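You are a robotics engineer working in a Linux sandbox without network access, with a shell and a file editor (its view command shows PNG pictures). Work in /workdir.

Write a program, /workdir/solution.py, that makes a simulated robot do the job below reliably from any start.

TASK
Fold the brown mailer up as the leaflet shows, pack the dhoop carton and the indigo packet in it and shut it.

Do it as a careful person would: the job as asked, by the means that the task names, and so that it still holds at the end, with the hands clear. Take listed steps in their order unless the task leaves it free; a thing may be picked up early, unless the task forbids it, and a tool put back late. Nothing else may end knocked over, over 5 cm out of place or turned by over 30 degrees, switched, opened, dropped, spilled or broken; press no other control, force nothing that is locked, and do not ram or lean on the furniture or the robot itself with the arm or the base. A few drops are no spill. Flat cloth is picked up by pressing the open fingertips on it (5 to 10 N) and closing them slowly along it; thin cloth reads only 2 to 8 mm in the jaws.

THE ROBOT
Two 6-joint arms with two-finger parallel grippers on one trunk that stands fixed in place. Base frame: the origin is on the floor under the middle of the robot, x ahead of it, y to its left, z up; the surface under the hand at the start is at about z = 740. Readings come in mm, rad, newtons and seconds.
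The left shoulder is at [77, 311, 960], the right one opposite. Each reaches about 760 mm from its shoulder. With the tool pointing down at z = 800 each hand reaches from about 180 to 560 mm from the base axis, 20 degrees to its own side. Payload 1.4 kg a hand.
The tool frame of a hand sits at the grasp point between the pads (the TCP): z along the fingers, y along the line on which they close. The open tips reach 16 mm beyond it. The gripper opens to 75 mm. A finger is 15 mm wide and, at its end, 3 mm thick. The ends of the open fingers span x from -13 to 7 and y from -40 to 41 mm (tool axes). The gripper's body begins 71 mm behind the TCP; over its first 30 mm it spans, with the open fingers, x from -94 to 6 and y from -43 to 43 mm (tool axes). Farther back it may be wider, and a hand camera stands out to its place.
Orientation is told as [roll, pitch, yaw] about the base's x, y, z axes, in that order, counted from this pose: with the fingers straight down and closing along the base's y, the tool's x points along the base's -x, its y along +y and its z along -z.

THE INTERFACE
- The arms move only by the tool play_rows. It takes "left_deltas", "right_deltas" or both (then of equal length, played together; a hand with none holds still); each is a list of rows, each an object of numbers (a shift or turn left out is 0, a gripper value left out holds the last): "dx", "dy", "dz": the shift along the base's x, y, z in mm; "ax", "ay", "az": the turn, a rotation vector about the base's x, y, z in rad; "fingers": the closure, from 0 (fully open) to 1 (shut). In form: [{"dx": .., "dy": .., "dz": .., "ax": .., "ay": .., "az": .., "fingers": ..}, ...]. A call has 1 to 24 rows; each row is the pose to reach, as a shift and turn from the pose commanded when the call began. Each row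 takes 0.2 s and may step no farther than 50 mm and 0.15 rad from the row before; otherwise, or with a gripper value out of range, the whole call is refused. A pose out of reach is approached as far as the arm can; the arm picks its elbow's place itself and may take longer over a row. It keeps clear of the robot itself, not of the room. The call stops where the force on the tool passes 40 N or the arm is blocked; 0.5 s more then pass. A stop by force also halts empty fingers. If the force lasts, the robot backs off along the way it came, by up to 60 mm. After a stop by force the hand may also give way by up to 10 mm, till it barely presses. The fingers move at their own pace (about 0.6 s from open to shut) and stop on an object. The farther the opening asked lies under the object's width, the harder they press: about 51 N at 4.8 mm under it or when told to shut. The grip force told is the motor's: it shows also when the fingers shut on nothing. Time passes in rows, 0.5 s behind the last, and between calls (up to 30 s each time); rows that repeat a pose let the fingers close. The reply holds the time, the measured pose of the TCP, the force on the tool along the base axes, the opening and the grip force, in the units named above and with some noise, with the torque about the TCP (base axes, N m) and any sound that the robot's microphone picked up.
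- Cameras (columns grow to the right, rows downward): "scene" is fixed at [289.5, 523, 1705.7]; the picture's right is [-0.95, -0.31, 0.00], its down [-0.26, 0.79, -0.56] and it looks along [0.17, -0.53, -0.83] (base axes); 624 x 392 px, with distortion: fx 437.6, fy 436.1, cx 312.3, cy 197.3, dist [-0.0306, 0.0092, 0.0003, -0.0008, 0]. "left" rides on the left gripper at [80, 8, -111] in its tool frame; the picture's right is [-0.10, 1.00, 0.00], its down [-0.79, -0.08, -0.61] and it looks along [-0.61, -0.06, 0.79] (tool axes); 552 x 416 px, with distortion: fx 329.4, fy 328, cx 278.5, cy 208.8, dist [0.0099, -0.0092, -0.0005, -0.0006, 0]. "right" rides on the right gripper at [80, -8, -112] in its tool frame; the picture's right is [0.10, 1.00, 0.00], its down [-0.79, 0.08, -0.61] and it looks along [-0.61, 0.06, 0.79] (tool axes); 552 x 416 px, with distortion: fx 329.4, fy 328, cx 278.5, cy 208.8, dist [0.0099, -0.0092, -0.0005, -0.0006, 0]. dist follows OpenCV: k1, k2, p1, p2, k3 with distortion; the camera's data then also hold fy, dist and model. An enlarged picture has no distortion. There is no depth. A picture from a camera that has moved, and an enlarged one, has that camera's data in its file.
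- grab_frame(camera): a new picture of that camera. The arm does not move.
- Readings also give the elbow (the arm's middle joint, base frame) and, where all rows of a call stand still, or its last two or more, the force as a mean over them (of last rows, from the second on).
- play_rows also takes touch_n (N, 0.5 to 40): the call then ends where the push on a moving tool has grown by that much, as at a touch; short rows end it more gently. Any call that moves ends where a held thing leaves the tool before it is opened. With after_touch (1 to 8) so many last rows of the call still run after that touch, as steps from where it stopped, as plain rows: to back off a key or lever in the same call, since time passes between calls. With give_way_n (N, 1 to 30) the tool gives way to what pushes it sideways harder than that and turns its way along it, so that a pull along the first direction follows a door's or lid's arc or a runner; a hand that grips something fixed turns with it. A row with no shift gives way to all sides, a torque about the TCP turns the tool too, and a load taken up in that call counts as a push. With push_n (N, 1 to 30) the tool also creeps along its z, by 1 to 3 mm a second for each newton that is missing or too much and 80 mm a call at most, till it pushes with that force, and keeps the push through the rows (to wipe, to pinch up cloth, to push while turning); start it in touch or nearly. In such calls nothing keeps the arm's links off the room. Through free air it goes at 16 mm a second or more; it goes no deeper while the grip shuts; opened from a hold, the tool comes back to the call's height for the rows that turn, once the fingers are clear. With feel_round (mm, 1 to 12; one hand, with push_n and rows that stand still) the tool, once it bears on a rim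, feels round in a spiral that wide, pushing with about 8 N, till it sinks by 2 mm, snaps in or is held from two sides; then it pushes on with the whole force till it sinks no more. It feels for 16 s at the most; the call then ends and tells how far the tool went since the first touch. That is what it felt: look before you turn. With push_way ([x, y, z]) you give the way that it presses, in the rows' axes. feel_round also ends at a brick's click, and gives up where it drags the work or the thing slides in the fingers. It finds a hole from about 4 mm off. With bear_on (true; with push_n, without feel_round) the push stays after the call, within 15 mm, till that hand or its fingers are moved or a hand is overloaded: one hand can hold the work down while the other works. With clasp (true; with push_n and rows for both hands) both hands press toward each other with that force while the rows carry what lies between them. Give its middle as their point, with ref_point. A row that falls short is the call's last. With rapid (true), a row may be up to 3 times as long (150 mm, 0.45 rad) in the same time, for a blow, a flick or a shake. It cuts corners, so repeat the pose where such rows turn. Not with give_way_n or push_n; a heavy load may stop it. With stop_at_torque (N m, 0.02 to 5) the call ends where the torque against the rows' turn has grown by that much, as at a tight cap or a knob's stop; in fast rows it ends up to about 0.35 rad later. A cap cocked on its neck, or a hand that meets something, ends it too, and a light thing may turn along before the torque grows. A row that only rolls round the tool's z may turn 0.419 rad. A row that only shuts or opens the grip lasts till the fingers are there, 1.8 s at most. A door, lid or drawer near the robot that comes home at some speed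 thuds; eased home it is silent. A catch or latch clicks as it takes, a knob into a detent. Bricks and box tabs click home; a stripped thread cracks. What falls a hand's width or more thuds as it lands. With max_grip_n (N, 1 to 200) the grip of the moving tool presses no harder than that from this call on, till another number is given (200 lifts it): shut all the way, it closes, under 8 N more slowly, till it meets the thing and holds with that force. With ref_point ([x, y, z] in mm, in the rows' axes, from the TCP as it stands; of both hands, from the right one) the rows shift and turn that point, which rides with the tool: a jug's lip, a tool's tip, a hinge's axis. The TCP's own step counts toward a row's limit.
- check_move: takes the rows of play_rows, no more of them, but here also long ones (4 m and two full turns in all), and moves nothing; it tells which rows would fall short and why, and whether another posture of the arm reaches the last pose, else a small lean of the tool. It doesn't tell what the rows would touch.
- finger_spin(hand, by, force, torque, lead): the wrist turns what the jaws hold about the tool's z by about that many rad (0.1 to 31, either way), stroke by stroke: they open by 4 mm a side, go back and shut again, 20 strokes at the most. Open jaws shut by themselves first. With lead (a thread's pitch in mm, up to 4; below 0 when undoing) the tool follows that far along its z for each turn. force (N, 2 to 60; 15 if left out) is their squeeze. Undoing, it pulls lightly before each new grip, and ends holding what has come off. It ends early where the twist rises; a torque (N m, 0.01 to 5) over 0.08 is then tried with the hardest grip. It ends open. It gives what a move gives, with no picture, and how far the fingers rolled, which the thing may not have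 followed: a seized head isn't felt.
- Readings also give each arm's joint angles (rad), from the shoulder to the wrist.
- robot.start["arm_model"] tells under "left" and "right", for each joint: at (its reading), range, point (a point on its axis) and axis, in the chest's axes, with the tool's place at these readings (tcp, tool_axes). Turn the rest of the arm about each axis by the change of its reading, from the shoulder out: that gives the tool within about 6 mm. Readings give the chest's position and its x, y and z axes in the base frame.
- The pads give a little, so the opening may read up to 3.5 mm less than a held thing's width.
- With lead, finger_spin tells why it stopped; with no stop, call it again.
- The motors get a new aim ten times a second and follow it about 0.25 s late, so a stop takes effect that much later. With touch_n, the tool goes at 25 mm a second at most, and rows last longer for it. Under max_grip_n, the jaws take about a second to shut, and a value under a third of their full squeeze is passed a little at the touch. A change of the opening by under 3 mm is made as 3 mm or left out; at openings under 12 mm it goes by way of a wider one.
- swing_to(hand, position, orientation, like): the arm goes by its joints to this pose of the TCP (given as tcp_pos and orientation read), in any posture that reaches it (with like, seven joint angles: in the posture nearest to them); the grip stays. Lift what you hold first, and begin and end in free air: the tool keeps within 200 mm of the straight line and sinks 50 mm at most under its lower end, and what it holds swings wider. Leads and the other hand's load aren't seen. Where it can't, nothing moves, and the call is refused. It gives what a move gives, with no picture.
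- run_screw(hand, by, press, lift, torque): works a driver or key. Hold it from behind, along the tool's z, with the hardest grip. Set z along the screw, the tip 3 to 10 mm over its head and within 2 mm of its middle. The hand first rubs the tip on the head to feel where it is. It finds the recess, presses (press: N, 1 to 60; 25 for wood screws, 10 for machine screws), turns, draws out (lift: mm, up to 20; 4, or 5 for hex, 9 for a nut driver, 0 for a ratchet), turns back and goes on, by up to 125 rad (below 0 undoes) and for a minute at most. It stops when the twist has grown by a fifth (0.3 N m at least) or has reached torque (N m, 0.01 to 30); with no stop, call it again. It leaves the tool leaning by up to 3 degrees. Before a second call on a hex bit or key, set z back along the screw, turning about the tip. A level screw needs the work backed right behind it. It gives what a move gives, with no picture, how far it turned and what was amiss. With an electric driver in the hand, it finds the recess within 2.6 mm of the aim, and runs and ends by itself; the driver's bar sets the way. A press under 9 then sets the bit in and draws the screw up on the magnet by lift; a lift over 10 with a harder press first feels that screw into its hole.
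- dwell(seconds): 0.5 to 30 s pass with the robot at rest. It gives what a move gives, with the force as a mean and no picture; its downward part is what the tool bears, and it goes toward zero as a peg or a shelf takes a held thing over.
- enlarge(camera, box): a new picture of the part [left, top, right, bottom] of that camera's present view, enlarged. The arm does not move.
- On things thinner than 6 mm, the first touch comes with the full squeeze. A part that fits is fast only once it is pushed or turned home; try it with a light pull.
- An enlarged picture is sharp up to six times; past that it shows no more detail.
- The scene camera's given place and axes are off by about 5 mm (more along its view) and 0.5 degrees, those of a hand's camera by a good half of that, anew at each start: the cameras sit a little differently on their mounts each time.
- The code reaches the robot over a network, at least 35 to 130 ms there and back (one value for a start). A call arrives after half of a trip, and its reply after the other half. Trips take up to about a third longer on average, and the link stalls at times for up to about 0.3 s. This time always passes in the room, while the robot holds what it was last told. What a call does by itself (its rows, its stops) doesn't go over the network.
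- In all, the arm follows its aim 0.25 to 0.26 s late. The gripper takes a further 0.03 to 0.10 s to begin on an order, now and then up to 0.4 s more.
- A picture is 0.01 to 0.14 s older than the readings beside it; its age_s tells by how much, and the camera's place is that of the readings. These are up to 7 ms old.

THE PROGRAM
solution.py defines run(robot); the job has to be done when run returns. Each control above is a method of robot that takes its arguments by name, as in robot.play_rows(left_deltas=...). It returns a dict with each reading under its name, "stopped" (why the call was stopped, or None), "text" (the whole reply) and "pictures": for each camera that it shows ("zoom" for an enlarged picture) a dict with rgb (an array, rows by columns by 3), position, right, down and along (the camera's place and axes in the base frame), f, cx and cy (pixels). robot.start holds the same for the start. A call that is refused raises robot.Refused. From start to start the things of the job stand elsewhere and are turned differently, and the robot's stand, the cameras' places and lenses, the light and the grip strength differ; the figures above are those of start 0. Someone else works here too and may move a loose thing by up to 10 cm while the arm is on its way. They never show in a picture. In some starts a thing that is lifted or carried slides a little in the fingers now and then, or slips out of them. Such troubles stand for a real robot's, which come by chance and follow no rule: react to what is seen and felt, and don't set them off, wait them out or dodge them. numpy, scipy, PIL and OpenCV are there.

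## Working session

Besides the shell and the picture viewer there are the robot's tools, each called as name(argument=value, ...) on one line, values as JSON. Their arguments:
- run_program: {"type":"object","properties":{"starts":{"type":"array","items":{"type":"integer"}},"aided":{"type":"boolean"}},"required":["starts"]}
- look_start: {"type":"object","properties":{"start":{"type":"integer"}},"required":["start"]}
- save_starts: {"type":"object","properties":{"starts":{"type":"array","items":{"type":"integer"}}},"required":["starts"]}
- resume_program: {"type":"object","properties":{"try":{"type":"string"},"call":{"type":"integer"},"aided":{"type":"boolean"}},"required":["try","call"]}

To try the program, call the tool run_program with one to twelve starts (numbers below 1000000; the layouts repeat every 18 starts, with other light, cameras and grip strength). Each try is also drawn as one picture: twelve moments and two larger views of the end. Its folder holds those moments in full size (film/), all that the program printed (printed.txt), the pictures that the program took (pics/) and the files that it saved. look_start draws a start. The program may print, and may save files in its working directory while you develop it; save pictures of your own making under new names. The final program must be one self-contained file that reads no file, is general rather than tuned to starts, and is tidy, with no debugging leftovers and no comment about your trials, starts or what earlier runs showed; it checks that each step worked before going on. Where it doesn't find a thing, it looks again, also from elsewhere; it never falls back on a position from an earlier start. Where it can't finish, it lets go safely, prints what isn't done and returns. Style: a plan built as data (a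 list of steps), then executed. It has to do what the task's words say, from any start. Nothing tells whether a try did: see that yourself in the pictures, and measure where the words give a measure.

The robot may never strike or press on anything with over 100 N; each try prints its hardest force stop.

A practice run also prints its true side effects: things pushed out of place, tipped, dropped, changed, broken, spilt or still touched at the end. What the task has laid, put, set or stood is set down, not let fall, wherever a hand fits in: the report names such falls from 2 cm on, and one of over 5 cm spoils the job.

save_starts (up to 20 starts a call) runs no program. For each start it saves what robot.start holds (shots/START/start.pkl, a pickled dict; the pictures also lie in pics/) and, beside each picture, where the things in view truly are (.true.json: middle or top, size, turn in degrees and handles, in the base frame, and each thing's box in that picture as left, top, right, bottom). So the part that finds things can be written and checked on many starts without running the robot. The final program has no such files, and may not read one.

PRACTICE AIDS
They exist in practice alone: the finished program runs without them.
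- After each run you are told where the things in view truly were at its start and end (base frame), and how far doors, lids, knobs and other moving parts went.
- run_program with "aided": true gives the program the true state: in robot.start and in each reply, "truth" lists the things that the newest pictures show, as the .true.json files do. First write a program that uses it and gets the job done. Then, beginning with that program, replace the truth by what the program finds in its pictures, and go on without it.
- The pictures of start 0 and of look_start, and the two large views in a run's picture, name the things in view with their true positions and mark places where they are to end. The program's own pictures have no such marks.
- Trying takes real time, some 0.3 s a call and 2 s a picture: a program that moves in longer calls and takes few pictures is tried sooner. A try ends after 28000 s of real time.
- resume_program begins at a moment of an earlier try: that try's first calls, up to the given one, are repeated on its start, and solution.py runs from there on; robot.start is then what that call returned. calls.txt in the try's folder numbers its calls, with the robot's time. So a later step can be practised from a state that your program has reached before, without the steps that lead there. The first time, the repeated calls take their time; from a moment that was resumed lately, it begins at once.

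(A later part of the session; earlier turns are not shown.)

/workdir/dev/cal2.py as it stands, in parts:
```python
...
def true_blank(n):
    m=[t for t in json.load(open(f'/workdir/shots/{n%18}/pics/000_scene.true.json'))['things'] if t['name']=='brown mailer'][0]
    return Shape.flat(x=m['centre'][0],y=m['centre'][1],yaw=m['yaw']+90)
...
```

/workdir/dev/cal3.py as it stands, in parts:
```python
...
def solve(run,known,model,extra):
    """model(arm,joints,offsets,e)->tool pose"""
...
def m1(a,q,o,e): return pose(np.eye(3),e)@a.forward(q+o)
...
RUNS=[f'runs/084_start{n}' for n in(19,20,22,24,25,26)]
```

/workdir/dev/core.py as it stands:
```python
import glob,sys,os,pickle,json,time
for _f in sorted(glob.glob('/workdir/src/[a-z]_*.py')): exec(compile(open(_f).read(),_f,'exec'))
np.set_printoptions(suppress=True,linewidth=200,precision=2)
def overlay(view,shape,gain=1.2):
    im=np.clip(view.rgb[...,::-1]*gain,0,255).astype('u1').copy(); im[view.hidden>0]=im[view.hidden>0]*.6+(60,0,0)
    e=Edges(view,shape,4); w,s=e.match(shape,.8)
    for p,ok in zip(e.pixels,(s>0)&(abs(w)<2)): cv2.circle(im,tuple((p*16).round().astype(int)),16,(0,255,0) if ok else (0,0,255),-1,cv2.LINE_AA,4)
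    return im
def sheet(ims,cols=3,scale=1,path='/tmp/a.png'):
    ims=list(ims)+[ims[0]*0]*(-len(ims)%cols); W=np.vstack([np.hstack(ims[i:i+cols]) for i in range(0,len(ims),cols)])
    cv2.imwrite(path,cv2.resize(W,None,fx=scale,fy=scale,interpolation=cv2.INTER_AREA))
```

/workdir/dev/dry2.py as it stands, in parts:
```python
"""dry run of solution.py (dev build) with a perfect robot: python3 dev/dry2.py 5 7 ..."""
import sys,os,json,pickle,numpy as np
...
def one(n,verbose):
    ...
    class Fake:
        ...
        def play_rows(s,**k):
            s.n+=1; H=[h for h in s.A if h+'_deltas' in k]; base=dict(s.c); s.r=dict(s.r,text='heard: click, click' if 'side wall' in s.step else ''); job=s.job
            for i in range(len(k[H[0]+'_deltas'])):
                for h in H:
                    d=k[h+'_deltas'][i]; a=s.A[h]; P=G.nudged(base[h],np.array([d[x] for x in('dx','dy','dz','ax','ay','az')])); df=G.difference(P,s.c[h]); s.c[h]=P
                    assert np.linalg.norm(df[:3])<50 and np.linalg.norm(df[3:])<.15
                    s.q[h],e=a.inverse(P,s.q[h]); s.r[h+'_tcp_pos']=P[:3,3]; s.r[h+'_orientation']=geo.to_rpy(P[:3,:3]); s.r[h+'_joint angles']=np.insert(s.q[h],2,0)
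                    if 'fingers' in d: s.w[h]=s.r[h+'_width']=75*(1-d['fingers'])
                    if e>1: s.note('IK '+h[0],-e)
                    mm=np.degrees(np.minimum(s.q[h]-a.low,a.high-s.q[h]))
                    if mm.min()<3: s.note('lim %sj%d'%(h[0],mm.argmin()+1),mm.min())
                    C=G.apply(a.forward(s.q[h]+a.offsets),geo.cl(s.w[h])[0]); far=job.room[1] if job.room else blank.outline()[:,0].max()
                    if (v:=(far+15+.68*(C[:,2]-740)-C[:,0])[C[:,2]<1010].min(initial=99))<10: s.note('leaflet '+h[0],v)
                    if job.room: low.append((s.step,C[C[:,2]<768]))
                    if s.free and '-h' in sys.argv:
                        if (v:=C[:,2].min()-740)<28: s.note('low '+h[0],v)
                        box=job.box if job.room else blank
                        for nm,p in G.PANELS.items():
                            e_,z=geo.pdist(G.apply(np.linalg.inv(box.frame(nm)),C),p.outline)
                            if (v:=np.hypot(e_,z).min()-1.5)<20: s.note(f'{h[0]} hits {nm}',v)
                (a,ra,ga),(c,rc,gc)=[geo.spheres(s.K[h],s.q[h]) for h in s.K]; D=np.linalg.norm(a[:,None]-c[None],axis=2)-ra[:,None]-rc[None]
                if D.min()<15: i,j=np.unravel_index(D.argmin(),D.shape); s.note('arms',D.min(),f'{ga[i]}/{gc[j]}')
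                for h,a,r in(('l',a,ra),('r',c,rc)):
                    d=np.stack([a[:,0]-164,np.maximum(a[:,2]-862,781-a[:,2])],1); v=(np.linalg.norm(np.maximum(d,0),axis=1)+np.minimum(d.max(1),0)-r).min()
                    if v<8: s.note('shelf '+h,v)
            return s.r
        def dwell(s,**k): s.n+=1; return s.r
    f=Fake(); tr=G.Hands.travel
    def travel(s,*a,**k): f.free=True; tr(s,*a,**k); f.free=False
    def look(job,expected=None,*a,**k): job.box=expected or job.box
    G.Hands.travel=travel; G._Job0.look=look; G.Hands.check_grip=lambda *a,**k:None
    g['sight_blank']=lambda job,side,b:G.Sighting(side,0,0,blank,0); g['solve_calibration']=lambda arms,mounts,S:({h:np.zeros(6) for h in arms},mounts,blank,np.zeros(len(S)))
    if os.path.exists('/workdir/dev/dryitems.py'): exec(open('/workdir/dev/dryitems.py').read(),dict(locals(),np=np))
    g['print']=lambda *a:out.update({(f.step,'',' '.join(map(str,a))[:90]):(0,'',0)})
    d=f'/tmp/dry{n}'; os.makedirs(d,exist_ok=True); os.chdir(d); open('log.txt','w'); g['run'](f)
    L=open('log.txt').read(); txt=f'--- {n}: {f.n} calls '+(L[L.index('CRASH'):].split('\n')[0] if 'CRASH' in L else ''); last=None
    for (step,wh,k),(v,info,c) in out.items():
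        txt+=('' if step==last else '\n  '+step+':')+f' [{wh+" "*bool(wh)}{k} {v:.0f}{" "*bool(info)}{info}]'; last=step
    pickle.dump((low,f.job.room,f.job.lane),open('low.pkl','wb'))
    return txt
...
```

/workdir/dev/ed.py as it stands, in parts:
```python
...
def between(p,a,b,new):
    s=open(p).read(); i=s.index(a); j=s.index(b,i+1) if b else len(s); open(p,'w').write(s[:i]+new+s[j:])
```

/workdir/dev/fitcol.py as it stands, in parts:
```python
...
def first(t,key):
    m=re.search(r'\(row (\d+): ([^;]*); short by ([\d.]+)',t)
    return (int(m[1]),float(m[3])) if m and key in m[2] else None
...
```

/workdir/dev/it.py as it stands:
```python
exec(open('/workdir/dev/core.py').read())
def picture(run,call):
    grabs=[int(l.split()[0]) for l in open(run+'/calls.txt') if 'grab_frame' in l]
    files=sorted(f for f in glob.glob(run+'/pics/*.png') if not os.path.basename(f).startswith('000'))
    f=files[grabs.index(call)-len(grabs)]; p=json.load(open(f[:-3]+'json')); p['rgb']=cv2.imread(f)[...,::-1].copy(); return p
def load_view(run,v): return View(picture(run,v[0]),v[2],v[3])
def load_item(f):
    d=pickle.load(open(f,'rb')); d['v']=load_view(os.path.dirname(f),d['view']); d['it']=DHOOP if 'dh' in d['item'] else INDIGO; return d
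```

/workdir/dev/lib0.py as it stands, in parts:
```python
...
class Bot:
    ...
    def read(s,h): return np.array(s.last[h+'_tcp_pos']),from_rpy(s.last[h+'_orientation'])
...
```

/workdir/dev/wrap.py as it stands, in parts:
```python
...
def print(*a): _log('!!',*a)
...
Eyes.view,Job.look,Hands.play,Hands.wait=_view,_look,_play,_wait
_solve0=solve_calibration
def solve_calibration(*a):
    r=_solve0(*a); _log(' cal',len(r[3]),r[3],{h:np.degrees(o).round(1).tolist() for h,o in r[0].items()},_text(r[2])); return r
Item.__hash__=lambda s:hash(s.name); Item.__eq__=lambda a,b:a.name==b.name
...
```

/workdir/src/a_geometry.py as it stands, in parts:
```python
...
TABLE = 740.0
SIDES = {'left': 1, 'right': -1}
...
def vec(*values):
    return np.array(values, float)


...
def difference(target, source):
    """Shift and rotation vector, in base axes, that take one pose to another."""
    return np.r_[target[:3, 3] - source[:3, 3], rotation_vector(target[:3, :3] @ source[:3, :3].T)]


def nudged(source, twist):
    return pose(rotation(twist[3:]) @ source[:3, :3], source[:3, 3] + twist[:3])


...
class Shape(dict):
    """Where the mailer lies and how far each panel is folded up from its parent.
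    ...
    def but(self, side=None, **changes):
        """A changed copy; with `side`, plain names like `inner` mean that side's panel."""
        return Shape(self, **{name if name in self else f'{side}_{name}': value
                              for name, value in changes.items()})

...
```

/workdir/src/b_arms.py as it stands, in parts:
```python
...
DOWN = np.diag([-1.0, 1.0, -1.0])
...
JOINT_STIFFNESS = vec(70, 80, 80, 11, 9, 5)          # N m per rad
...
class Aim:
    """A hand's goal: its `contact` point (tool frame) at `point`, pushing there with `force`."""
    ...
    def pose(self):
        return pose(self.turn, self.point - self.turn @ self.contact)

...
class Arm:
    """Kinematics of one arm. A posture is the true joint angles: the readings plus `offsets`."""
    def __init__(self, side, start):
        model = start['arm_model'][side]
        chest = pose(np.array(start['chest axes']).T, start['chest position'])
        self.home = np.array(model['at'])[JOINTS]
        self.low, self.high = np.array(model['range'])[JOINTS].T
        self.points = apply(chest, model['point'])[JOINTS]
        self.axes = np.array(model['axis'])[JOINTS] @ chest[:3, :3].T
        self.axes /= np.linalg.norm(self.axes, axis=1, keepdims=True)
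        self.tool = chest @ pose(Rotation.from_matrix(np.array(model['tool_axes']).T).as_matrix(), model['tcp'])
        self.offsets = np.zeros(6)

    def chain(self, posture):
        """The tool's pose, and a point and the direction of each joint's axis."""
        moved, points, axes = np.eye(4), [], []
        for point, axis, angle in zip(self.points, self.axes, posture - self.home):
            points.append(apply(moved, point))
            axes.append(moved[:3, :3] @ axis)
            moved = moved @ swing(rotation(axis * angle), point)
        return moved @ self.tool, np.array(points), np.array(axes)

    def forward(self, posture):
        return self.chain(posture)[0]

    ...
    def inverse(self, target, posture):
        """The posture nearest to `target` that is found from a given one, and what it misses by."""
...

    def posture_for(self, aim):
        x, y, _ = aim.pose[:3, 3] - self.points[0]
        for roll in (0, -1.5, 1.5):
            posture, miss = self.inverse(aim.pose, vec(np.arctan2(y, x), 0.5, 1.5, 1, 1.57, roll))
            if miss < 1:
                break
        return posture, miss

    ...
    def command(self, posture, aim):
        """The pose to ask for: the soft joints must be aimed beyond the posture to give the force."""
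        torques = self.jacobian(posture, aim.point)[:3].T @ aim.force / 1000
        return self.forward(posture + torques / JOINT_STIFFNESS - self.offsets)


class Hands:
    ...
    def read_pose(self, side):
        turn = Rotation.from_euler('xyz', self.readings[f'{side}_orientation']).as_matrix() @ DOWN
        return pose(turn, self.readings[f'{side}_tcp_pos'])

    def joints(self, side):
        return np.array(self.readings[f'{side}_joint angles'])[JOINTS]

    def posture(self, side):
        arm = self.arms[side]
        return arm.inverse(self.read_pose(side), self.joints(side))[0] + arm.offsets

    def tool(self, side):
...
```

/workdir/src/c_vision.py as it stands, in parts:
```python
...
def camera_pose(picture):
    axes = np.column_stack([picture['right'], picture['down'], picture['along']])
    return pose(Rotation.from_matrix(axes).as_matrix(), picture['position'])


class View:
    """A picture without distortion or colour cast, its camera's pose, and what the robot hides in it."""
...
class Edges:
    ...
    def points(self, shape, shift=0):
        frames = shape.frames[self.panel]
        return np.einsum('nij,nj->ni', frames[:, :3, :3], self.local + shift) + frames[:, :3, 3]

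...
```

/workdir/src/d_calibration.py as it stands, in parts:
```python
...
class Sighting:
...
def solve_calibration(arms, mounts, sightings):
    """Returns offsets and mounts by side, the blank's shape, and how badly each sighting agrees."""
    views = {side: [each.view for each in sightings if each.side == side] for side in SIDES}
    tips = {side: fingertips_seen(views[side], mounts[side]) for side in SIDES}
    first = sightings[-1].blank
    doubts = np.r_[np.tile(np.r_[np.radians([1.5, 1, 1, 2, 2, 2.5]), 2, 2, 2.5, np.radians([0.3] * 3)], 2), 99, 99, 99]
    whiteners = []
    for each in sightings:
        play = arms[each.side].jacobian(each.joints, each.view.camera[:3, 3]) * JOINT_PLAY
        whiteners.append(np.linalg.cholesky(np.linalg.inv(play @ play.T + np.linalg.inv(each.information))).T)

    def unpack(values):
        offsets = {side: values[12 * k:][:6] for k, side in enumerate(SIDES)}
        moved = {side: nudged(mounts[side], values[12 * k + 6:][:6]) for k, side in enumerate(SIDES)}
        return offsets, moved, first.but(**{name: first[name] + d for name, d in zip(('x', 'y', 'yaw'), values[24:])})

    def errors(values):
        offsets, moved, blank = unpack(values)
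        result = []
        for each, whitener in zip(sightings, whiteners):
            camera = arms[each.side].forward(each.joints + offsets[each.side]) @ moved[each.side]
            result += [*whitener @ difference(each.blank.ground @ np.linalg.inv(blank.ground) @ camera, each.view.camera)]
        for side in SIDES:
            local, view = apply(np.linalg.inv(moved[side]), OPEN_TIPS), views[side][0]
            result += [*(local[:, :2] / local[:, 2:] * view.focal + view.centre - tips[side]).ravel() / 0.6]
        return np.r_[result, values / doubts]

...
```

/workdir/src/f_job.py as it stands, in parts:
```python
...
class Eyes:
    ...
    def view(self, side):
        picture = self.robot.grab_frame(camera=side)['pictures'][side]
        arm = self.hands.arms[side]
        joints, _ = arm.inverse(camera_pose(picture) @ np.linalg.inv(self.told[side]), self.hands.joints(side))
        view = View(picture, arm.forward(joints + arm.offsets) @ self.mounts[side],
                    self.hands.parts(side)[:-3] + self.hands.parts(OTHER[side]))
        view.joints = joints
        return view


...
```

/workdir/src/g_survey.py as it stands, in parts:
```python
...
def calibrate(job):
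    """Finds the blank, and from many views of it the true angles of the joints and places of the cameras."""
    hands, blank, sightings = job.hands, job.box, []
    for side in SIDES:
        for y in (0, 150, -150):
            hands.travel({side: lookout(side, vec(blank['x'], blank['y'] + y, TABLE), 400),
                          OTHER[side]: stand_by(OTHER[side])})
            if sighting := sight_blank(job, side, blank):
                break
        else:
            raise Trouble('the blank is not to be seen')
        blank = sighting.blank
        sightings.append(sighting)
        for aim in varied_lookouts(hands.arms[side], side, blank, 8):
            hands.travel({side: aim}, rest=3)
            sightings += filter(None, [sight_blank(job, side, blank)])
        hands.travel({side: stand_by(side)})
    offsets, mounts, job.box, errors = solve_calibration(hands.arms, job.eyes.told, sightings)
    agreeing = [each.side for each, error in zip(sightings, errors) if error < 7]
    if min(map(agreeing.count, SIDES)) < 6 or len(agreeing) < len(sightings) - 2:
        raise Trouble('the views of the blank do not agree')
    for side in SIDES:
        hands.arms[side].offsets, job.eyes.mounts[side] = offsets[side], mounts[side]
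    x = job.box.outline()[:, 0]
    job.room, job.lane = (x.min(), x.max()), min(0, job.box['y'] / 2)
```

```bash
cd /workdir && cat > /tmp/t.py <<'E'
exec(open('/workdir/dev/cal3.py').read())
R=[solve(r,1,m1,[15]*3) for r in RUNS]; out=[]
for x,y,z in product((260,300,340,380,420,460),(100,200,300,400),(760,820,880,950)):
    E=np.array([(m1(a,q:=a.posture_for(Aim(vec(x,y*SIDES[h],z),DOWN))[0],p[:6],p[12:])-a.forward(q))[:3,3] for r in R for (h,a),p in zip(r[4].items(),r[3])])
    out.append((np.sqrt((E**2).mean()).round(2),x,y,z,np.sqrt((E**2).mean(0)).round(1),E.mean(0).round(1)))
for o in sorted(out,key=lambda o:o[0])[:4]: print(o)
def m5(a,q,o,e):
    if not hasattr(a,'q0'): a.q0=a.posture_for(Aim(vec(380,a.points[0][1],820),DOWN))[0]; a.p0=a.forward(a.q0)[:3,3]
    return pose(np.eye(3),e+a.p0-a.forward(a.q0+o)[:3,3])@a.forward(q+o)
for r in RUNS:
    s=solve(r,0,m5,[2.5]*3); print(f'{s[0]:.0f}+{s[1]:.0f}',s[2].round(1),[np.r_[np.degrees(p[:6]),p[12:]].round(1).tolist() for p in s[3]])
E
OMP_NUM_THREADS=1 python3 /tmp/t.py | sed 's/array//g;s/np.float64//'
```

```text
((1.21), 420, 300, 950, ([1.5, 0.7, 1.3]), ([ 0.1, -0. , -0.8]))
((1.24), 380, 300, 950, ([1.5, 0.8, 1.3]), ([-0.1, -0. , -0.8]))
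((1.29), 420, 300, 880, ([1.7, 0.7, 1.3]), ([-0.6, -0. , -0.7]))
((1.3), 460, 300, 880, ([1.6, 0.8, 1.4]), ([-0.3, -0. , -0.7]))
92+24 [-0.1  0.7 -0.4] [[-0.6, -0.5, 1.3, -1.5, -1.1, 0.7, 0.1, -0.7, 0.3], [-0.2, 0.1, 0.2, -0.3, 0.2, -1.5, -0.1, 0.7, -1.1]]
64+20 [ 1.  -0.2  0.3] [[-0.5, -0.2, 1.2, 0.9, -1.7, -4.2, 0.1, -0.8, 1.4], [-0.2, 0.0, 0.2, -5.8, 0.9, -1.7, -0.1, 0.8, 0.6]]
60+6 [1.5 0.7 0.3] [[-0.4, -0.4, 0.8, -0.9, -0.3, -2.6, 0.0, -0.2, 0.0], [-0.3, 0.4, 0.3, -1.4, -0.7, 2.8, -0.0, 0.2, -1.8]]
112+15 [ 2.  -0.9  0.2] [[-0.4, 0.1, 0.7, -0.6, -0.2, 0.4, -0.2, -0.4, -1.7], [-1.5, -0.5, 1.2, -0.9, -2.4, 0.8, 0.2, 0.4, 0.3]]
91+13 [ 2.3 -0.5 -0.3] [[-0.7, -0.2, 1.4, 0.0, -2.3, 0.0, 0.0, -0.7, -1.1], [-0.6, -0.4, 0.9, -2.3, -0.3, -0.8, -0.0, 0.7, -0.2]]
75+9 [0.2 0.4 0.4] [[-0.6, 0.2, -0.2, -0.5, -1.1, 1.8, 0.2, 0.4, 0.0], [0.2, 0.3, 0.5, -0.4, 0.8, -1.2, -0.2, -0.4, -0.9]]
```

```bash
cd /workdir
cat > /tmp/e.py <<'E'
import sys; sys.path.insert(0,'dev'); from ed import *
p='src/b_arms.py'
sub(p,'''        self.offsets = np.zeros(6)

''','''        self.offsets, self.base = np.zeros(6), np.eye(4)

    @cached_property
    def usual(self):
        return self.posture_for(Aim(vec(400, self.points[0, 1], TABLE + 190), DOWN))[0]

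    def calibrated(self, offsets, miss):
        """The arm with errors in its joints' readings. In its usual posture they turn the hand,
        but displace it only by the small `miss`."""
        arm = copy(self)
        drift = difference(self.forward(self.usual + offsets), self.forward(self.usual))[:3]
        arm.offsets, arm.base = offsets, pose(point=miss - drift)
        return arm

''')
sub(p,"moved, points, axes = np.eye(4), [], []","moved, points, axes = self.base, [], []")
sub(p,'''    def posture_for(self, aim):''','''    def posture_read(self, tool, joints):
        """The posture in which the tool's pose and the joints read as given."""
        return self.inverse(self.base @ tool, joints)[0] + self.offsets

    def posture_for(self, aim):''')
sub(p,"return self.forward(posture + torques / JOINT_STIFFNESS - self.offsets)","return np.linalg.inv(self.base) @ self.forward(posture + torques / JOINT_STIFFNESS - self.offsets)")
sub(p,'''        arm = self.arms[side]
        return arm.inverse(self.read_pose(side), self.joints(side))[0] + arm.offsets
''','''        return self.arms[side].posture_read(self.read_pose(side), self.joints(side))
''')
p='src/f_job.py'
sub(p,'''        joints, _ = arm.inverse(camera_pose(picture) @ np.linalg.inv(self.told[side]), self.hands.joints(side))
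        view = View(picture, arm.forward(joints + arm.offsets) @ self.mounts[side],''','''        posture = arm.posture_read(camera_pose(picture) @ np.linalg.inv(self.told[side]), self.hands.joints(side))
        view = View(picture, arm.forward(posture) @ self.mounts[side],''')
sub(p,"view.joints = joints","view.joints = posture - arm.offsets")
p='src/d_calibration.py'
sub(p,'"""Returns offsets and mounts by side,','"""Returns calibrated arms and mounts by side,')
between(p,"    doubts = np.r_[np.tile","    whiteners = []",'''    each_side = np.r_[np.radians([1.2, 1, 1.2, 2.5, 2, 2.5]), 2, 2, 2, 2, 2, 2.5, np.radians([0.3] * 3)]
    doubts = np.r_[99, 99, 99, each_side, each_side]
''')
between(p,"    def unpack(values):","        for side in SIDES:\n            local",'''    def unpack(values):
        parts = dict(zip(SIDES, values[3:].reshape(2, -1)))
        return ({side: arms[side].calibrated(part[:6], part[6:9]) for side, part in parts.items()},
                {side: nudged(mounts[side], part[9:]) for side, part in parts.items()},
                first.but(**{name: first[name] + change for name, change in zip(('x', 'y', 'yaw'), values)}))

    def errors(values):
        calibrated, moved, blank = unpack(values)
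        result = []
        for each, whitener in zip(sightings, whiteners):
            arm = calibrated[each.side]
            camera = arm.forward(each.joints + arm.offsets) @ moved[each.side]
            result += [*whitener @ difference(each.blank.ground @ np.linalg.inv(blank.ground) @ camera, each.view.camera)]
''')
p='src/g_survey.py'
sub(p,"offsets, mounts, job.box, errors = solve","arms, mounts, job.box, errors = solve")
sub(p,'''    for side in SIDES:
        hands.arms[side].offsets, job.eyes.mounts[side] = offsets[side], mounts[side]
''','''    hands.arms, job.eyes.mounts = arms, mounts
''')
sub('dev/dry2.py',"({h:np.zeros(6) for h in arms},mounts","(arms,mounts")
sub('dev/wrap.py',"{h:np.degrees(o).round(1).tolist() for h,o in r[0].items()}","{h:np.degrees(o.offsets).round(1).tolist() for h,o in r[0].items()}")
sub('dev/wrap.py',"_solve0=solve_calibration","_solve0=solve_calibration; Arm.base=np.eye(4)")
E
python3 /tmp/e.py; cat > /tmp/t.py <<'E'
exec(open('/workdir/dev/cal2.py').read()); Arm.base=np.eye(4)
for n in (19,20,22,24,25,26):
    arms,mounts,S,tips=pickle.load(open(f'runs/084_start{n}/sight.pkl','rb')); it=iter(tips.values()); fingertips_seen=lambda *a:next(it)
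    for s in S: s.blank=Shape(s.blank)
    t=time.time(); A,M,b,e=solve_calibration(arms,mounts,S); T=true_blank(n); print(n,[round(b[k]-T[k],1) for k in('x','y','yaw')],e.max().round(1),round(time.time()-t,1))
    if n==20: pickle.dump(({h:(a.offsets,a.base) for h,a in A.items()},M),open('/tmp/cal20.pkl','wb'))
E
OMP_NUM_THREADS=1 python3 /tmp/t.py | sed 's/np.float64//g'; grep -n "\.points\b" src/*.py | grep -v self.points\( | cut -c1-140
```

```text
19 [(-1.2), (0.6), (-0.3)] 3.7 1.6
20 [(-0.2), (-0.4), (0.4)] 2.6 1.6
22 [(0.7), (0.7), (0.2)] 3.0 1.7
24 [(0.7), (-0.7), (0.3)] 4.3 1.5
25 [(0.9), (-0.5), (-0.2)] 4.0 1.4
26 [(-0.2), (0.3), (0.3)] 4.5 1.6
src/b_arms.py:76:        self.points = apply(chest, model['point'])[JOINTS]
src/b_arms.py:84:        return self.posture_for(Aim(vec(400, self.points[0, 1], TABLE + 190), DOWN))[0]
src/b_arms.py:97:        for point, axis, angle in zip(self.points, self.axes, posture - self.home):
src/b_arms.py:128:        x, y, _ = aim.pose[:3, 3] - self.points[0]
```

```bash
cd /workdir && cat > /tmp/e.py <<'E'
import sys; sys.path.insert(0,'dev'); from ed import *
sub('src/b_arms.py','''        arm.offsets, arm.base = offsets, pose(point=miss - drift)
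''','''        arm.offsets, arm.base = offsets, pose(point=miss - drift)
        arm.low, arm.high = self.low + offsets.clip(min=0), self.high + offsets.clip(max=0)
''')
E
python3 /tmp/e.py; for s in 19 22; do grep -A8 'fold the wings' runs/084_start$s/log.txt | sed -E 's/ [lr](fe|be|o|t|i)=(8[6-9]|9[0-3])(\([^)]*\))?//g' | cut -c1-170; done; ./ev 084_start19 414 428;  ./ev 084_start22 $(grep '== shut' runs/084_start22/log.txt | awk '{print $6+1, $6+12}')
```

```text
== fold the wings call 391 t=767 real 1342
 look 394 fold_wings q0.87 n653 err[1.5 -0.1 0.2] 400,1,-0 y1.0 p0 r0 L=-40 lw=-1(-3)
== shut the lid call 413 t=818 real 1456
 look 416 shut_lid q0.54 n199 err[3.4 3.9 -2.8] 432,-5,1 y2.3 p0 r-1 F=90 B=90(-3) L=26(+3) T=-0(-3) lw=172(-7) rw=103
 look 438 shut_lid q0.75 n315 err[0.3 -2.0 0.1] 408,-9,-0 y-0.1 p-0 r-0 L=54 T=3(+80) lw=103 rw=103(-11)
!! shut the lid: it did not work
 look 445 take_stock q0.87 n400 err[0.8 -1.5 -0.0] 408,-9,-0 y-0.1 p-0 r0 L=54 T=3 lw=103(+4) rw=103
 look 448 shut_lid q0.61 n158 err[-1.1 -3.1 0.2] 408,-9,-0 y-0.0 p0 r-0 F=90(+7) B=91 L=54(-23) T=3 lw=103 rw=103(+3)
CRASH KeyError('left') shut_lid:1769 < carry_out:1860 < carry_out:2006 < run:1872 < run:2017
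== fold the wings call 425 t=828 real 1422
 look 428 fold_wings q0.88 n665 err[4.7 5.6 0.6] 396,-3,-0 y-0.4 p0 r-0 L=-39 lw=-1(-3)
== shut the lid call 447 t=878 real 1529
 look 450 shut_lid q0.63 n279 err[3.5 6.4 1.0] 428,-20,1 y1.7 p-0 r-1 F=90(-4) B=90 L=26 T=0(-7) lw=172(-6) rw=103
 look 472 shut_lid q0.85 n460 err[5.1 3.7 0.3] 436,-18,-0 y7.4 p0 r-0 L=91 lw=103(-3) rw=103
end real 1629
414 t822.5 l [462,69,857] F[0,0,2] w5.1 g53 r [415,-135,1002] F[1,0,0] w0.0 g37 
417 t826.4 l [462,68,856] F[-1,2,4] w5.1 g54 r [434,0,962] F[-2,-1,1] w0.0 g37 
418 t828.8 l [461,69,857] F[-3,0,-4] w5.1 g53 r [412,2,944] F[5,1,5] w0.0 g37 
419 t830.4 l [449,63,857] F[-1,1,-2] w5.1 g53 r [419,-1,917] F[3,0,5] w0.0 g37 
420 t832.2 l [440,58,857] F[1,2,0] w5.1 g53 r [441,-6,903] F[0,0,4] w0.0 g37 
421 t834.1 l [418,57,845] F[1,3,6] w5.1 g53 r [425,-7,879] F[-2,-2,3] w0.0 g36 
422 t835.2 l [416,57,836] F[3,2,7] w5.1 g53 r [417,-7,864] F[-2,-2,4] w0.0 g37 
423 t836.8 l [413,57,828] F[0,1,6] w5.1 g53 r [396,-4,848] F[0,1,-1] w0.0 g37 
424 t841.0 l [428,62,827] F[-3,0,3] w5.1 g53 r [471,-12,848] F[-2,-1,0] w0.0 g37 
425 t843.9 l [428,62,827] F[-3,0,3] w5.1 g53 r [461,-14,832] F[-4,-5,7] w0.0 g37 
426 t845.0 l [427,61,828] F[1,-2,-1] w5.1 g53 r [461,-14,832] F[1,-1,7] w0.0 g37 
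427 t846.4 l [423,63,824] F[0,1,-1] w22.1 g0 r [461,-15,832] F[0,-1,8] w0.0 g37 
428 t851.8 l [432,224,894] F[-6,-2,0] w22.1 g0 r [461,-15,833] F[1,-1,8] w0.0 g37 
448 t882.8 l [455,65,858] F[-1,-1,3] w4.0 g50 r [413,-143,1002] F[-1,1,-1] w0.0 g36 
451 t885.5 l [455,65,858] F[0,0,3] w4.0 g50 r [425,-20,960] F[3,1,1] w0.0 g36 
452 t887.9 l [452,66,859] F[-1,-1,1] w4.0 g49 r [382,-22,927] F[3,1,3] w0.0 g36 
453 t889.5 l [449,62,859] F[4,1,0] w4.0 g50 r [385,-24,891] F[1,1,3] w0.0 g36 
454 t891.3 l [448,63,858] F[5,0,-1] w4.0 g50 r [401,-26,875] F[-7,-2,5] w0.0 g36 
455 t892.9 l [434,64,844] F[8,0,2] w4.0 g50 r [394,-15,857] F[-7,-1,4] w0.0 g36 
456 t894.0 l [429,64,834] F[8,1,3] w4.0 g50 r [388,-17,840] F[-8,-1,2] w0.0 g36 
457 t895.6 l [428,64,828] F[5,2,3] w4.0 g50 r [381,-22,835] F[-2,0,0] w0.0 g36 
458 t899.8 l [428,64,828] F[0,0,0] w4.0 g50 r [462,-29,847] F[-2,-2,0] w0.0 g36 
459 t902.4 l [428,64,828] F[0,0,0] w4.0 g50 r [458,-28,841] F[-2,-1,9] w0.0 g36 
```

```bash
cd /workdir && cat > /tmp/e.py <<'E'
import sys; sys.path.insert(0,'dev'); from ed import *
sub('dev/dry2.py',"s.q[h],e=a.inverse(P,s.q[h]);","q0=s.q[h]; s.q[h],e=a.inverse(P,s.q[h]); tr_.setdefault(h,[]).append(np.degrees(np.r_[s.q[h],abs(s.q[h]-q0).max()]));")
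sub('dev/dry2.py',"s.n+=1; H=","tr_={}; s.n+=1; H=")
sub('dev/dry2.py',"            return s.r\n        def dwell","""            if any(a[2:] in s.step for a in sys.argv if a.startswith('j=')): print(s.n,s.step[:9],*[f'{h[0]} j4 {t[:,3].min():.0f}..{t[:,3].max():.0f} j5 {t[:,4].min():.0f}..{t[:,4].max():.0f} j6 {t[:,5].min():.0f}..{t[:,5].max():.0f} d{t[:,6].max():.0f}' for h,t in((h,np.array(t)) for h,t in tr_.items())])
            return s.r
        def dwell""")
E
python3 /tmp/e.py; ./b; OMP_NUM_THREADS=1 python3 dev/dry2.py 7 j=wings j=shut | cut -c1-150
```

```text
241 fold the  l j4 65..76 j5 59..70 j6 23..32 d3 r j4 67..70 j5 59..86 j6 -13..19 d5
242 fold the  l j4 69..80 j5 55..58 j6 -5..16 d7 r j4 71..83 j5 55..58 j6 -10..11 d7
243 fold the  l j4 76..79 j5 35..54 j6 -93..-11 d6 r j4 83..88 j5 37..54 j6 -96..-15 d6
244 fold the  r j4 42..84 j5 13..32 j6 -99..-62 d20
245 fold the  r j4 49..49 j5 13..13 j6 -62..-62 d7
246 fold the  r j4 3..41 j5 14..17 j6 -61..-61 d8
247 fold the  l j4 24..71 j5 16..31 j6 -98..-74 d15
248 fold the  l j4 14..23 j5 15..17 j6 -74..-67 d4 r j4 1..3 j5 18..19 j6 -62..-61 d0
249 fold the  l j4 -10..5 j5 17..21 j6 -62..-53 d9 r j4 2..3 j5 16..17 j6 -61..-61 d1
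250 fold the  l j4 -14..-13 j5 23..23 j6 -50..-48 d3 r j4 3..3 j5 16..17 j6 -61..-61 d1
251 fold the  l j4 -11..-11 j5 22..22 j6 -49..-49 d2
252 fold the  r j4 3..3 j5 16..16 j6 -61..-61 d1
253 fold the  r j4 22..65 j5 14..15 j6 -112..-76 d22
254 fold the  r j4 40..68 j5 16..17 j6 -112..-87 d15
255 fold the  l j4 -13..-11 j5 23..25 j6 -49..-49 d1 r j4 30..39 j5 15..16 j6 -87..-81 d4
256 fold the  l j4 -12..-11 j5 20..22 j6 -49..-49 d1 r j4 2..20 j5 15..18 j6 -75..-63 d10
257 fold the  l j4 -11..-11 j5 21..21 j6 -49..-49 d1 r j4 -4..-3 j5 20..20 j6 -59..-56 d4
258 fold the  r j4 -1..-1 j5 19..19 j6 -58..-58 d3
260 fold the  r j4 -2..49 j5 16..20 j6 -104..-57 d8
261 shut the  l j4 -28..-6 j5 21..25 j6 -62..-50 d5 r j4 32..60 j5 18..69 j6 -90..15 d14
262 shut the  r j4 51..57 j5 71..76 j6 20..31 d9
263 shut the  l j4 -30..-28 j5 25..28 j6 -61..-58 d1 r j4 43..51 j5 76..80 j6 32..32 d4
264 shut the  l j4 -30..-28 j5 21..24 j6 -61..-59 d2 r j4 10..35 j5 83..93 j6 30..32 d8
265 shut the  l j4 -27..-25 j5 18..20 j6 -61..-61 d1 r j4 -11..4 j5 95..99 j6 26..29 d6
266 shut the  l j4 -54..-32 j5 19..21 j6 -68..-63 d7 r j4 -36..-17 j5 101..107 j6 23..25 d7
267 shut the  l j4 -68..-62 j5 22..23 j6 -72..-71 d9 r j4 -49..-44 j5 109..111 j6 21..22 d8
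268 shut the  l j4 -80..-72 j5 23..27 j6 -76..-73 d3 r j4 -49..-48 j5 110..111 j6 21..22 d1
269 shut the  l j4 -81..-81 j5 28..32 j6 -76..-75 d2 r j4 -47..45 j5 85..110 j6 23..32 d11
270 shut the  r j4 43..44 j5 85..85 j6 29..30 d1
271 shut the  l j4 -81..-81 j5 32..32 j6 -75..-75 d0
272 shut the  l j4 -65..-52 j5 35..39 j6 -91..-84 d16
273 shut the  l j4 -50..42 j5 31..38 j6 -103..-14 d7
274 shut the  l j4 42..42 j5 38..38 j6 -14..-14 d0
275 shut the  r j4 44..44 j5 85..86 j6 29..29 d0
276 shut the  r j4 44..44 j5 86..87 j6 28..29 d0
277 shut the  r j4 44..44 j5 88..89 j6 28..28 d0
278 shut the  r j4 34..44 j5 85..88 j6 28..34 d6
279 shut the  r j4 29..33 j5 86..88 j6 33..34 d1
280 shut the  r j4 30..45 j5 86..88 j6 34..34 d4
281 shut the  l j4 46..75 j5 40..59 j6 -10..18 d5 r j4 49..75 j5 59..83 j6 18..32 d4
--- 7: 281 calls 
  see that the indigo packet is out of the way: [put (0, 15, 0) [ 510. -389.  740.] 0]
  fold up the front wall: [lim lj4 1]
  pack the dhoop carton: [put (180, 15, 0) [385. -14. 743.] 0]
  pack the indigo packet: [put (0, 15, 0) [385. -14. 761.] 0]
  fold the wings: [lim rj4 0]
```

```bash
cd /workdir && cat > /tmp/t.py <<'E'
exec(open('/workdir/dev/it.py').read())
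ims=[]
for f in('runs/084_start19/look0416.pkl','runs/084_start22/look0450.pkl'):
    d=pickle.load(open(f,'rb')); run=os.path.dirname(f)
    for v in d['views']: ims.append(overlay(load_view(run,v),Shape(d['got'])))
sheet(ims,2,.9)
E
python3 /tmp/t.py
```

```text
(no output)
```

View /tmp/a.png

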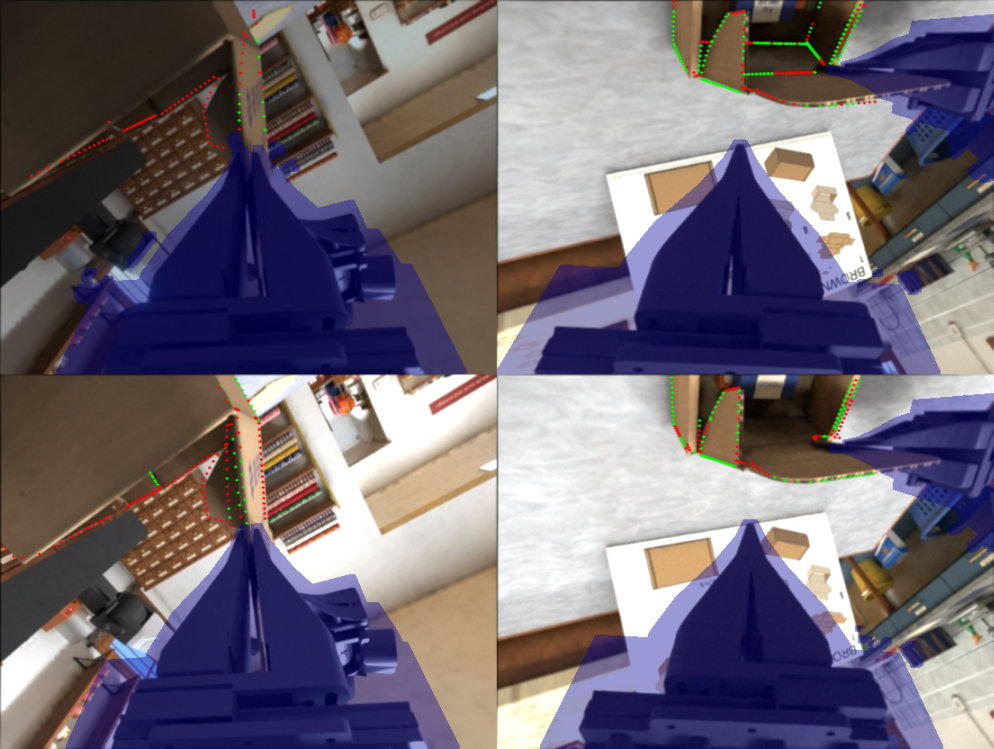

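```bash
cd /workdir && for s in 19 26 24 25; do grep -E -A7 '== raise the side' runs/084_start$s/log.txt | grep -v '^==' | sed -E 's/ look //; s/q0.[0-9]+ n[0-9]+ //; s/ p-?0 r-?0//' | cut -c1-110 | head -7; echo; done
```

```text
70 raise_side_flaps err[-0.8 -0.4 0.1] 332,98,-0 y-13.4 
73 raise_side_flaps err[0.4 -0.5 0.1] 332,98,-0 y-13.4 
80 raise_side_flaps err[-1.2 -1.0 0.1] 329,101,0 y-15.3 li=27(+3) ri=10
!! raise the side flaps: it did not work
87 take_stock err[-1.9 -1.0 0.1] 329,101,0 y-15.3 li=27(-3) ri=10
90 raise_side_flaps err[-1.8 -1.0 0.1] 329,101,0 y-15.3 li=27(-4) ri=10
93 raise_side_flaps err[-0.7 -0.8 0.1] 329,101,0 y-15.3 li=27(-5) ri=10(-3)

47 raise_side_flaps err[-0.2 -4.2 -0.2] 393,162,-0 y24.2 
50 raise_side_flaps err[0.5 -4.7 -0.3] 392,162,-0 y24.2 
57 raise_side_flaps err[-0.7 -4.6 -0.3] 384,176,0 y24.3 li=45 ri=12
!! raise the side flaps: it did not work
64 take_stock err[-1.0 -3.0 -0.1] 384,176,0 y24.3 li=45(-4) ri=12
67 raise_side_flaps err[-0.9 -3.2 -0.1] 384,176,0 y24.3 lt=0(+3) li=45(-5) ri=12
70 raise_side_flaps err[0.6 -5.4 -0.1] 384,176,0 y24.3 lt=0 li=45(-8) ri=12

79 raise_side_flaps err[0.0 -0.6 0.0] 378,-69,-0 y-26.7 
82 raise_side_flaps err[-0.1 0.2 -0.0] 378,-69,-0 y-26.7 
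89 raise_side_flaps err[-0.1 -1.4 0.0] 383,-62,0 y-28.0 li=22 ri=34
98 bring_to_place err[-0.4 0.7 -0.2] 337,-42,0 y-1.7 li=29(+4) ri=34(+6)

64 raise_side_flaps err[0.8 4.0 0.9] 373,-28,-0 y-1.8 
67 raise_side_flaps err[0.5 4.3 1.0] 373,-28,-0 y-1.8 
74 raise_side_flaps err[0.2 3.3 0.9] 371,-27,-0 y-2.2 li=36 ri=36(+5)
83 bring_to_place err[0.5 3.1 0.8] 342,-18,0 y-0.8 lt=2 li=36 ri=36(+5)
```

```bash
cd /workdir && for s in 19 26; do grep -E -B1 -A4 '== bring the blank' runs/084_start$s/log.txt | sed -E 's/ look //; s/q0.[0-9]+ n[0-9]+ //; s/ p-?0 r-?0//' | cut -c1-110; echo; done; ./ev 084_start19 74 77; ./ev 084_start26 51 54; ./ev 084_start25 68 71
```

```text
100 raise_side_flaps err[-1.6 -2.0 -0.0] 328,131,0 y-16.4 lfe=1 lt=2 li=28(-4) rfe=1 rt=3(-3) ri=13(+3)
== bring the blank to the work place call 100 t=154 real 178
109 bring_to_place err[-1.3 -1.6 0.2] 343,20,0 y-1.0 lt=2 li=28(+3) rfe=1(+3) rbe=1 ro=1 ri=23
!! bring the blank to the work place: it did not work
116 take_stock err[-1.0 -0.0 0.3] 343,20,0 y-1.0 lfe=1 lo=1 lt=2 li=28 rfe=1(+3) rbe=1 ro=1 ri=23
125 bring_to_place err[-1.8 -1.3 -0.0] 343,10,0 y-0.1 lfe=1 lt=2 li=28 rfe=1(+3) rbe=1 ro=1(+3) rt=4(-4) ri=31

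77 raise_side_flaps err[-1.1 -4.4 -0.2] 372,198,0 y22.6 lt=1(+6) li=45(-8) ri=20
== bring the blank to the work place call 77 t=120 real 138
86 bring_to_place err[-0.2 -4.9 -0.1] 343,26,0 y0.1 F=1 lo=1 li=45 rfe=1 rbe=1 ro=1 ri=31
!! bring the blank to the work place: it did not work
93 take_stock err[0.2 -3.5 -0.1] 343,26,0 y0.1 F=1 lo=1 lt=1 li=45(-6) ro=1 rt=1(+3) ri=31(-5)
102 bring_to_place err[-0.4 -4.7 -0.1] 338,11,0 y-0.4 F=1(+3) lo=1(+3) li=45(-3) rfe=1 ro=1 ri=31

74 t120.3 l [389,298,772] F[1,-1,2] w74.9 g0 r [294,-103,772] F[-2,-1,2] w74.9 g0 
75 t123.7 l [383,286,759] F[0,10,3] w74.9 g0 r [300,-85,763] F[-1,-8,5] w74.9 g0 
76 t126.3 l [372,252,829] F[1,6,6] w74.9 g0 r [288,-82,815] F[-1,-9,6] w74.9 g0 
77 t128.5 l [387,305,876] F[1,0,-2] w74.9 g0 r [289,-112,878] F[0,0,-3] w74.9 g0 
51 t82.7 l [318,353,768] F[0,0,2] w75.1 g0 r [486,-20,775] F[-2,0,2] w75.1 g0 
52 t86.1 l [321,334,761] F[-4,8,3] w75.1 g0 r [478,-10,763] F[4,-9,4] w75.1 g0 
53 t88.7 l [331,299,834] F[-1,4,8] w74.7 g0 r [467,-1,819] F[8,-5,6] w75.1 g0 
54 t91.1 l [311,358,875] F[0,0,-2] w75.1 g0 r [487,-30,882] F[-1,-2,0] w75.1 g0 
68 t112.6 l [393,173,774] F[-3,1,3] w74.9 g0 r [377,-232,768] F[-2,-2,2] w74.9 g0 
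69 t115.5 l [388,156,762] F[1,7,4] w74.9 g0 r [374,-222,759] F[-1,-10,2] w74.9 g0 
70 t118.2 l [382,119,834] F[-2,3,5] w74.9 g0 r [370,-180,835] F[0,-4,6] w74.9 g0 
71 t120.4 l [389,184,877] F[1,0,0] w74.9 g0 r [374,-242,878] F[3,-1,-1] w74.9 g0 
```

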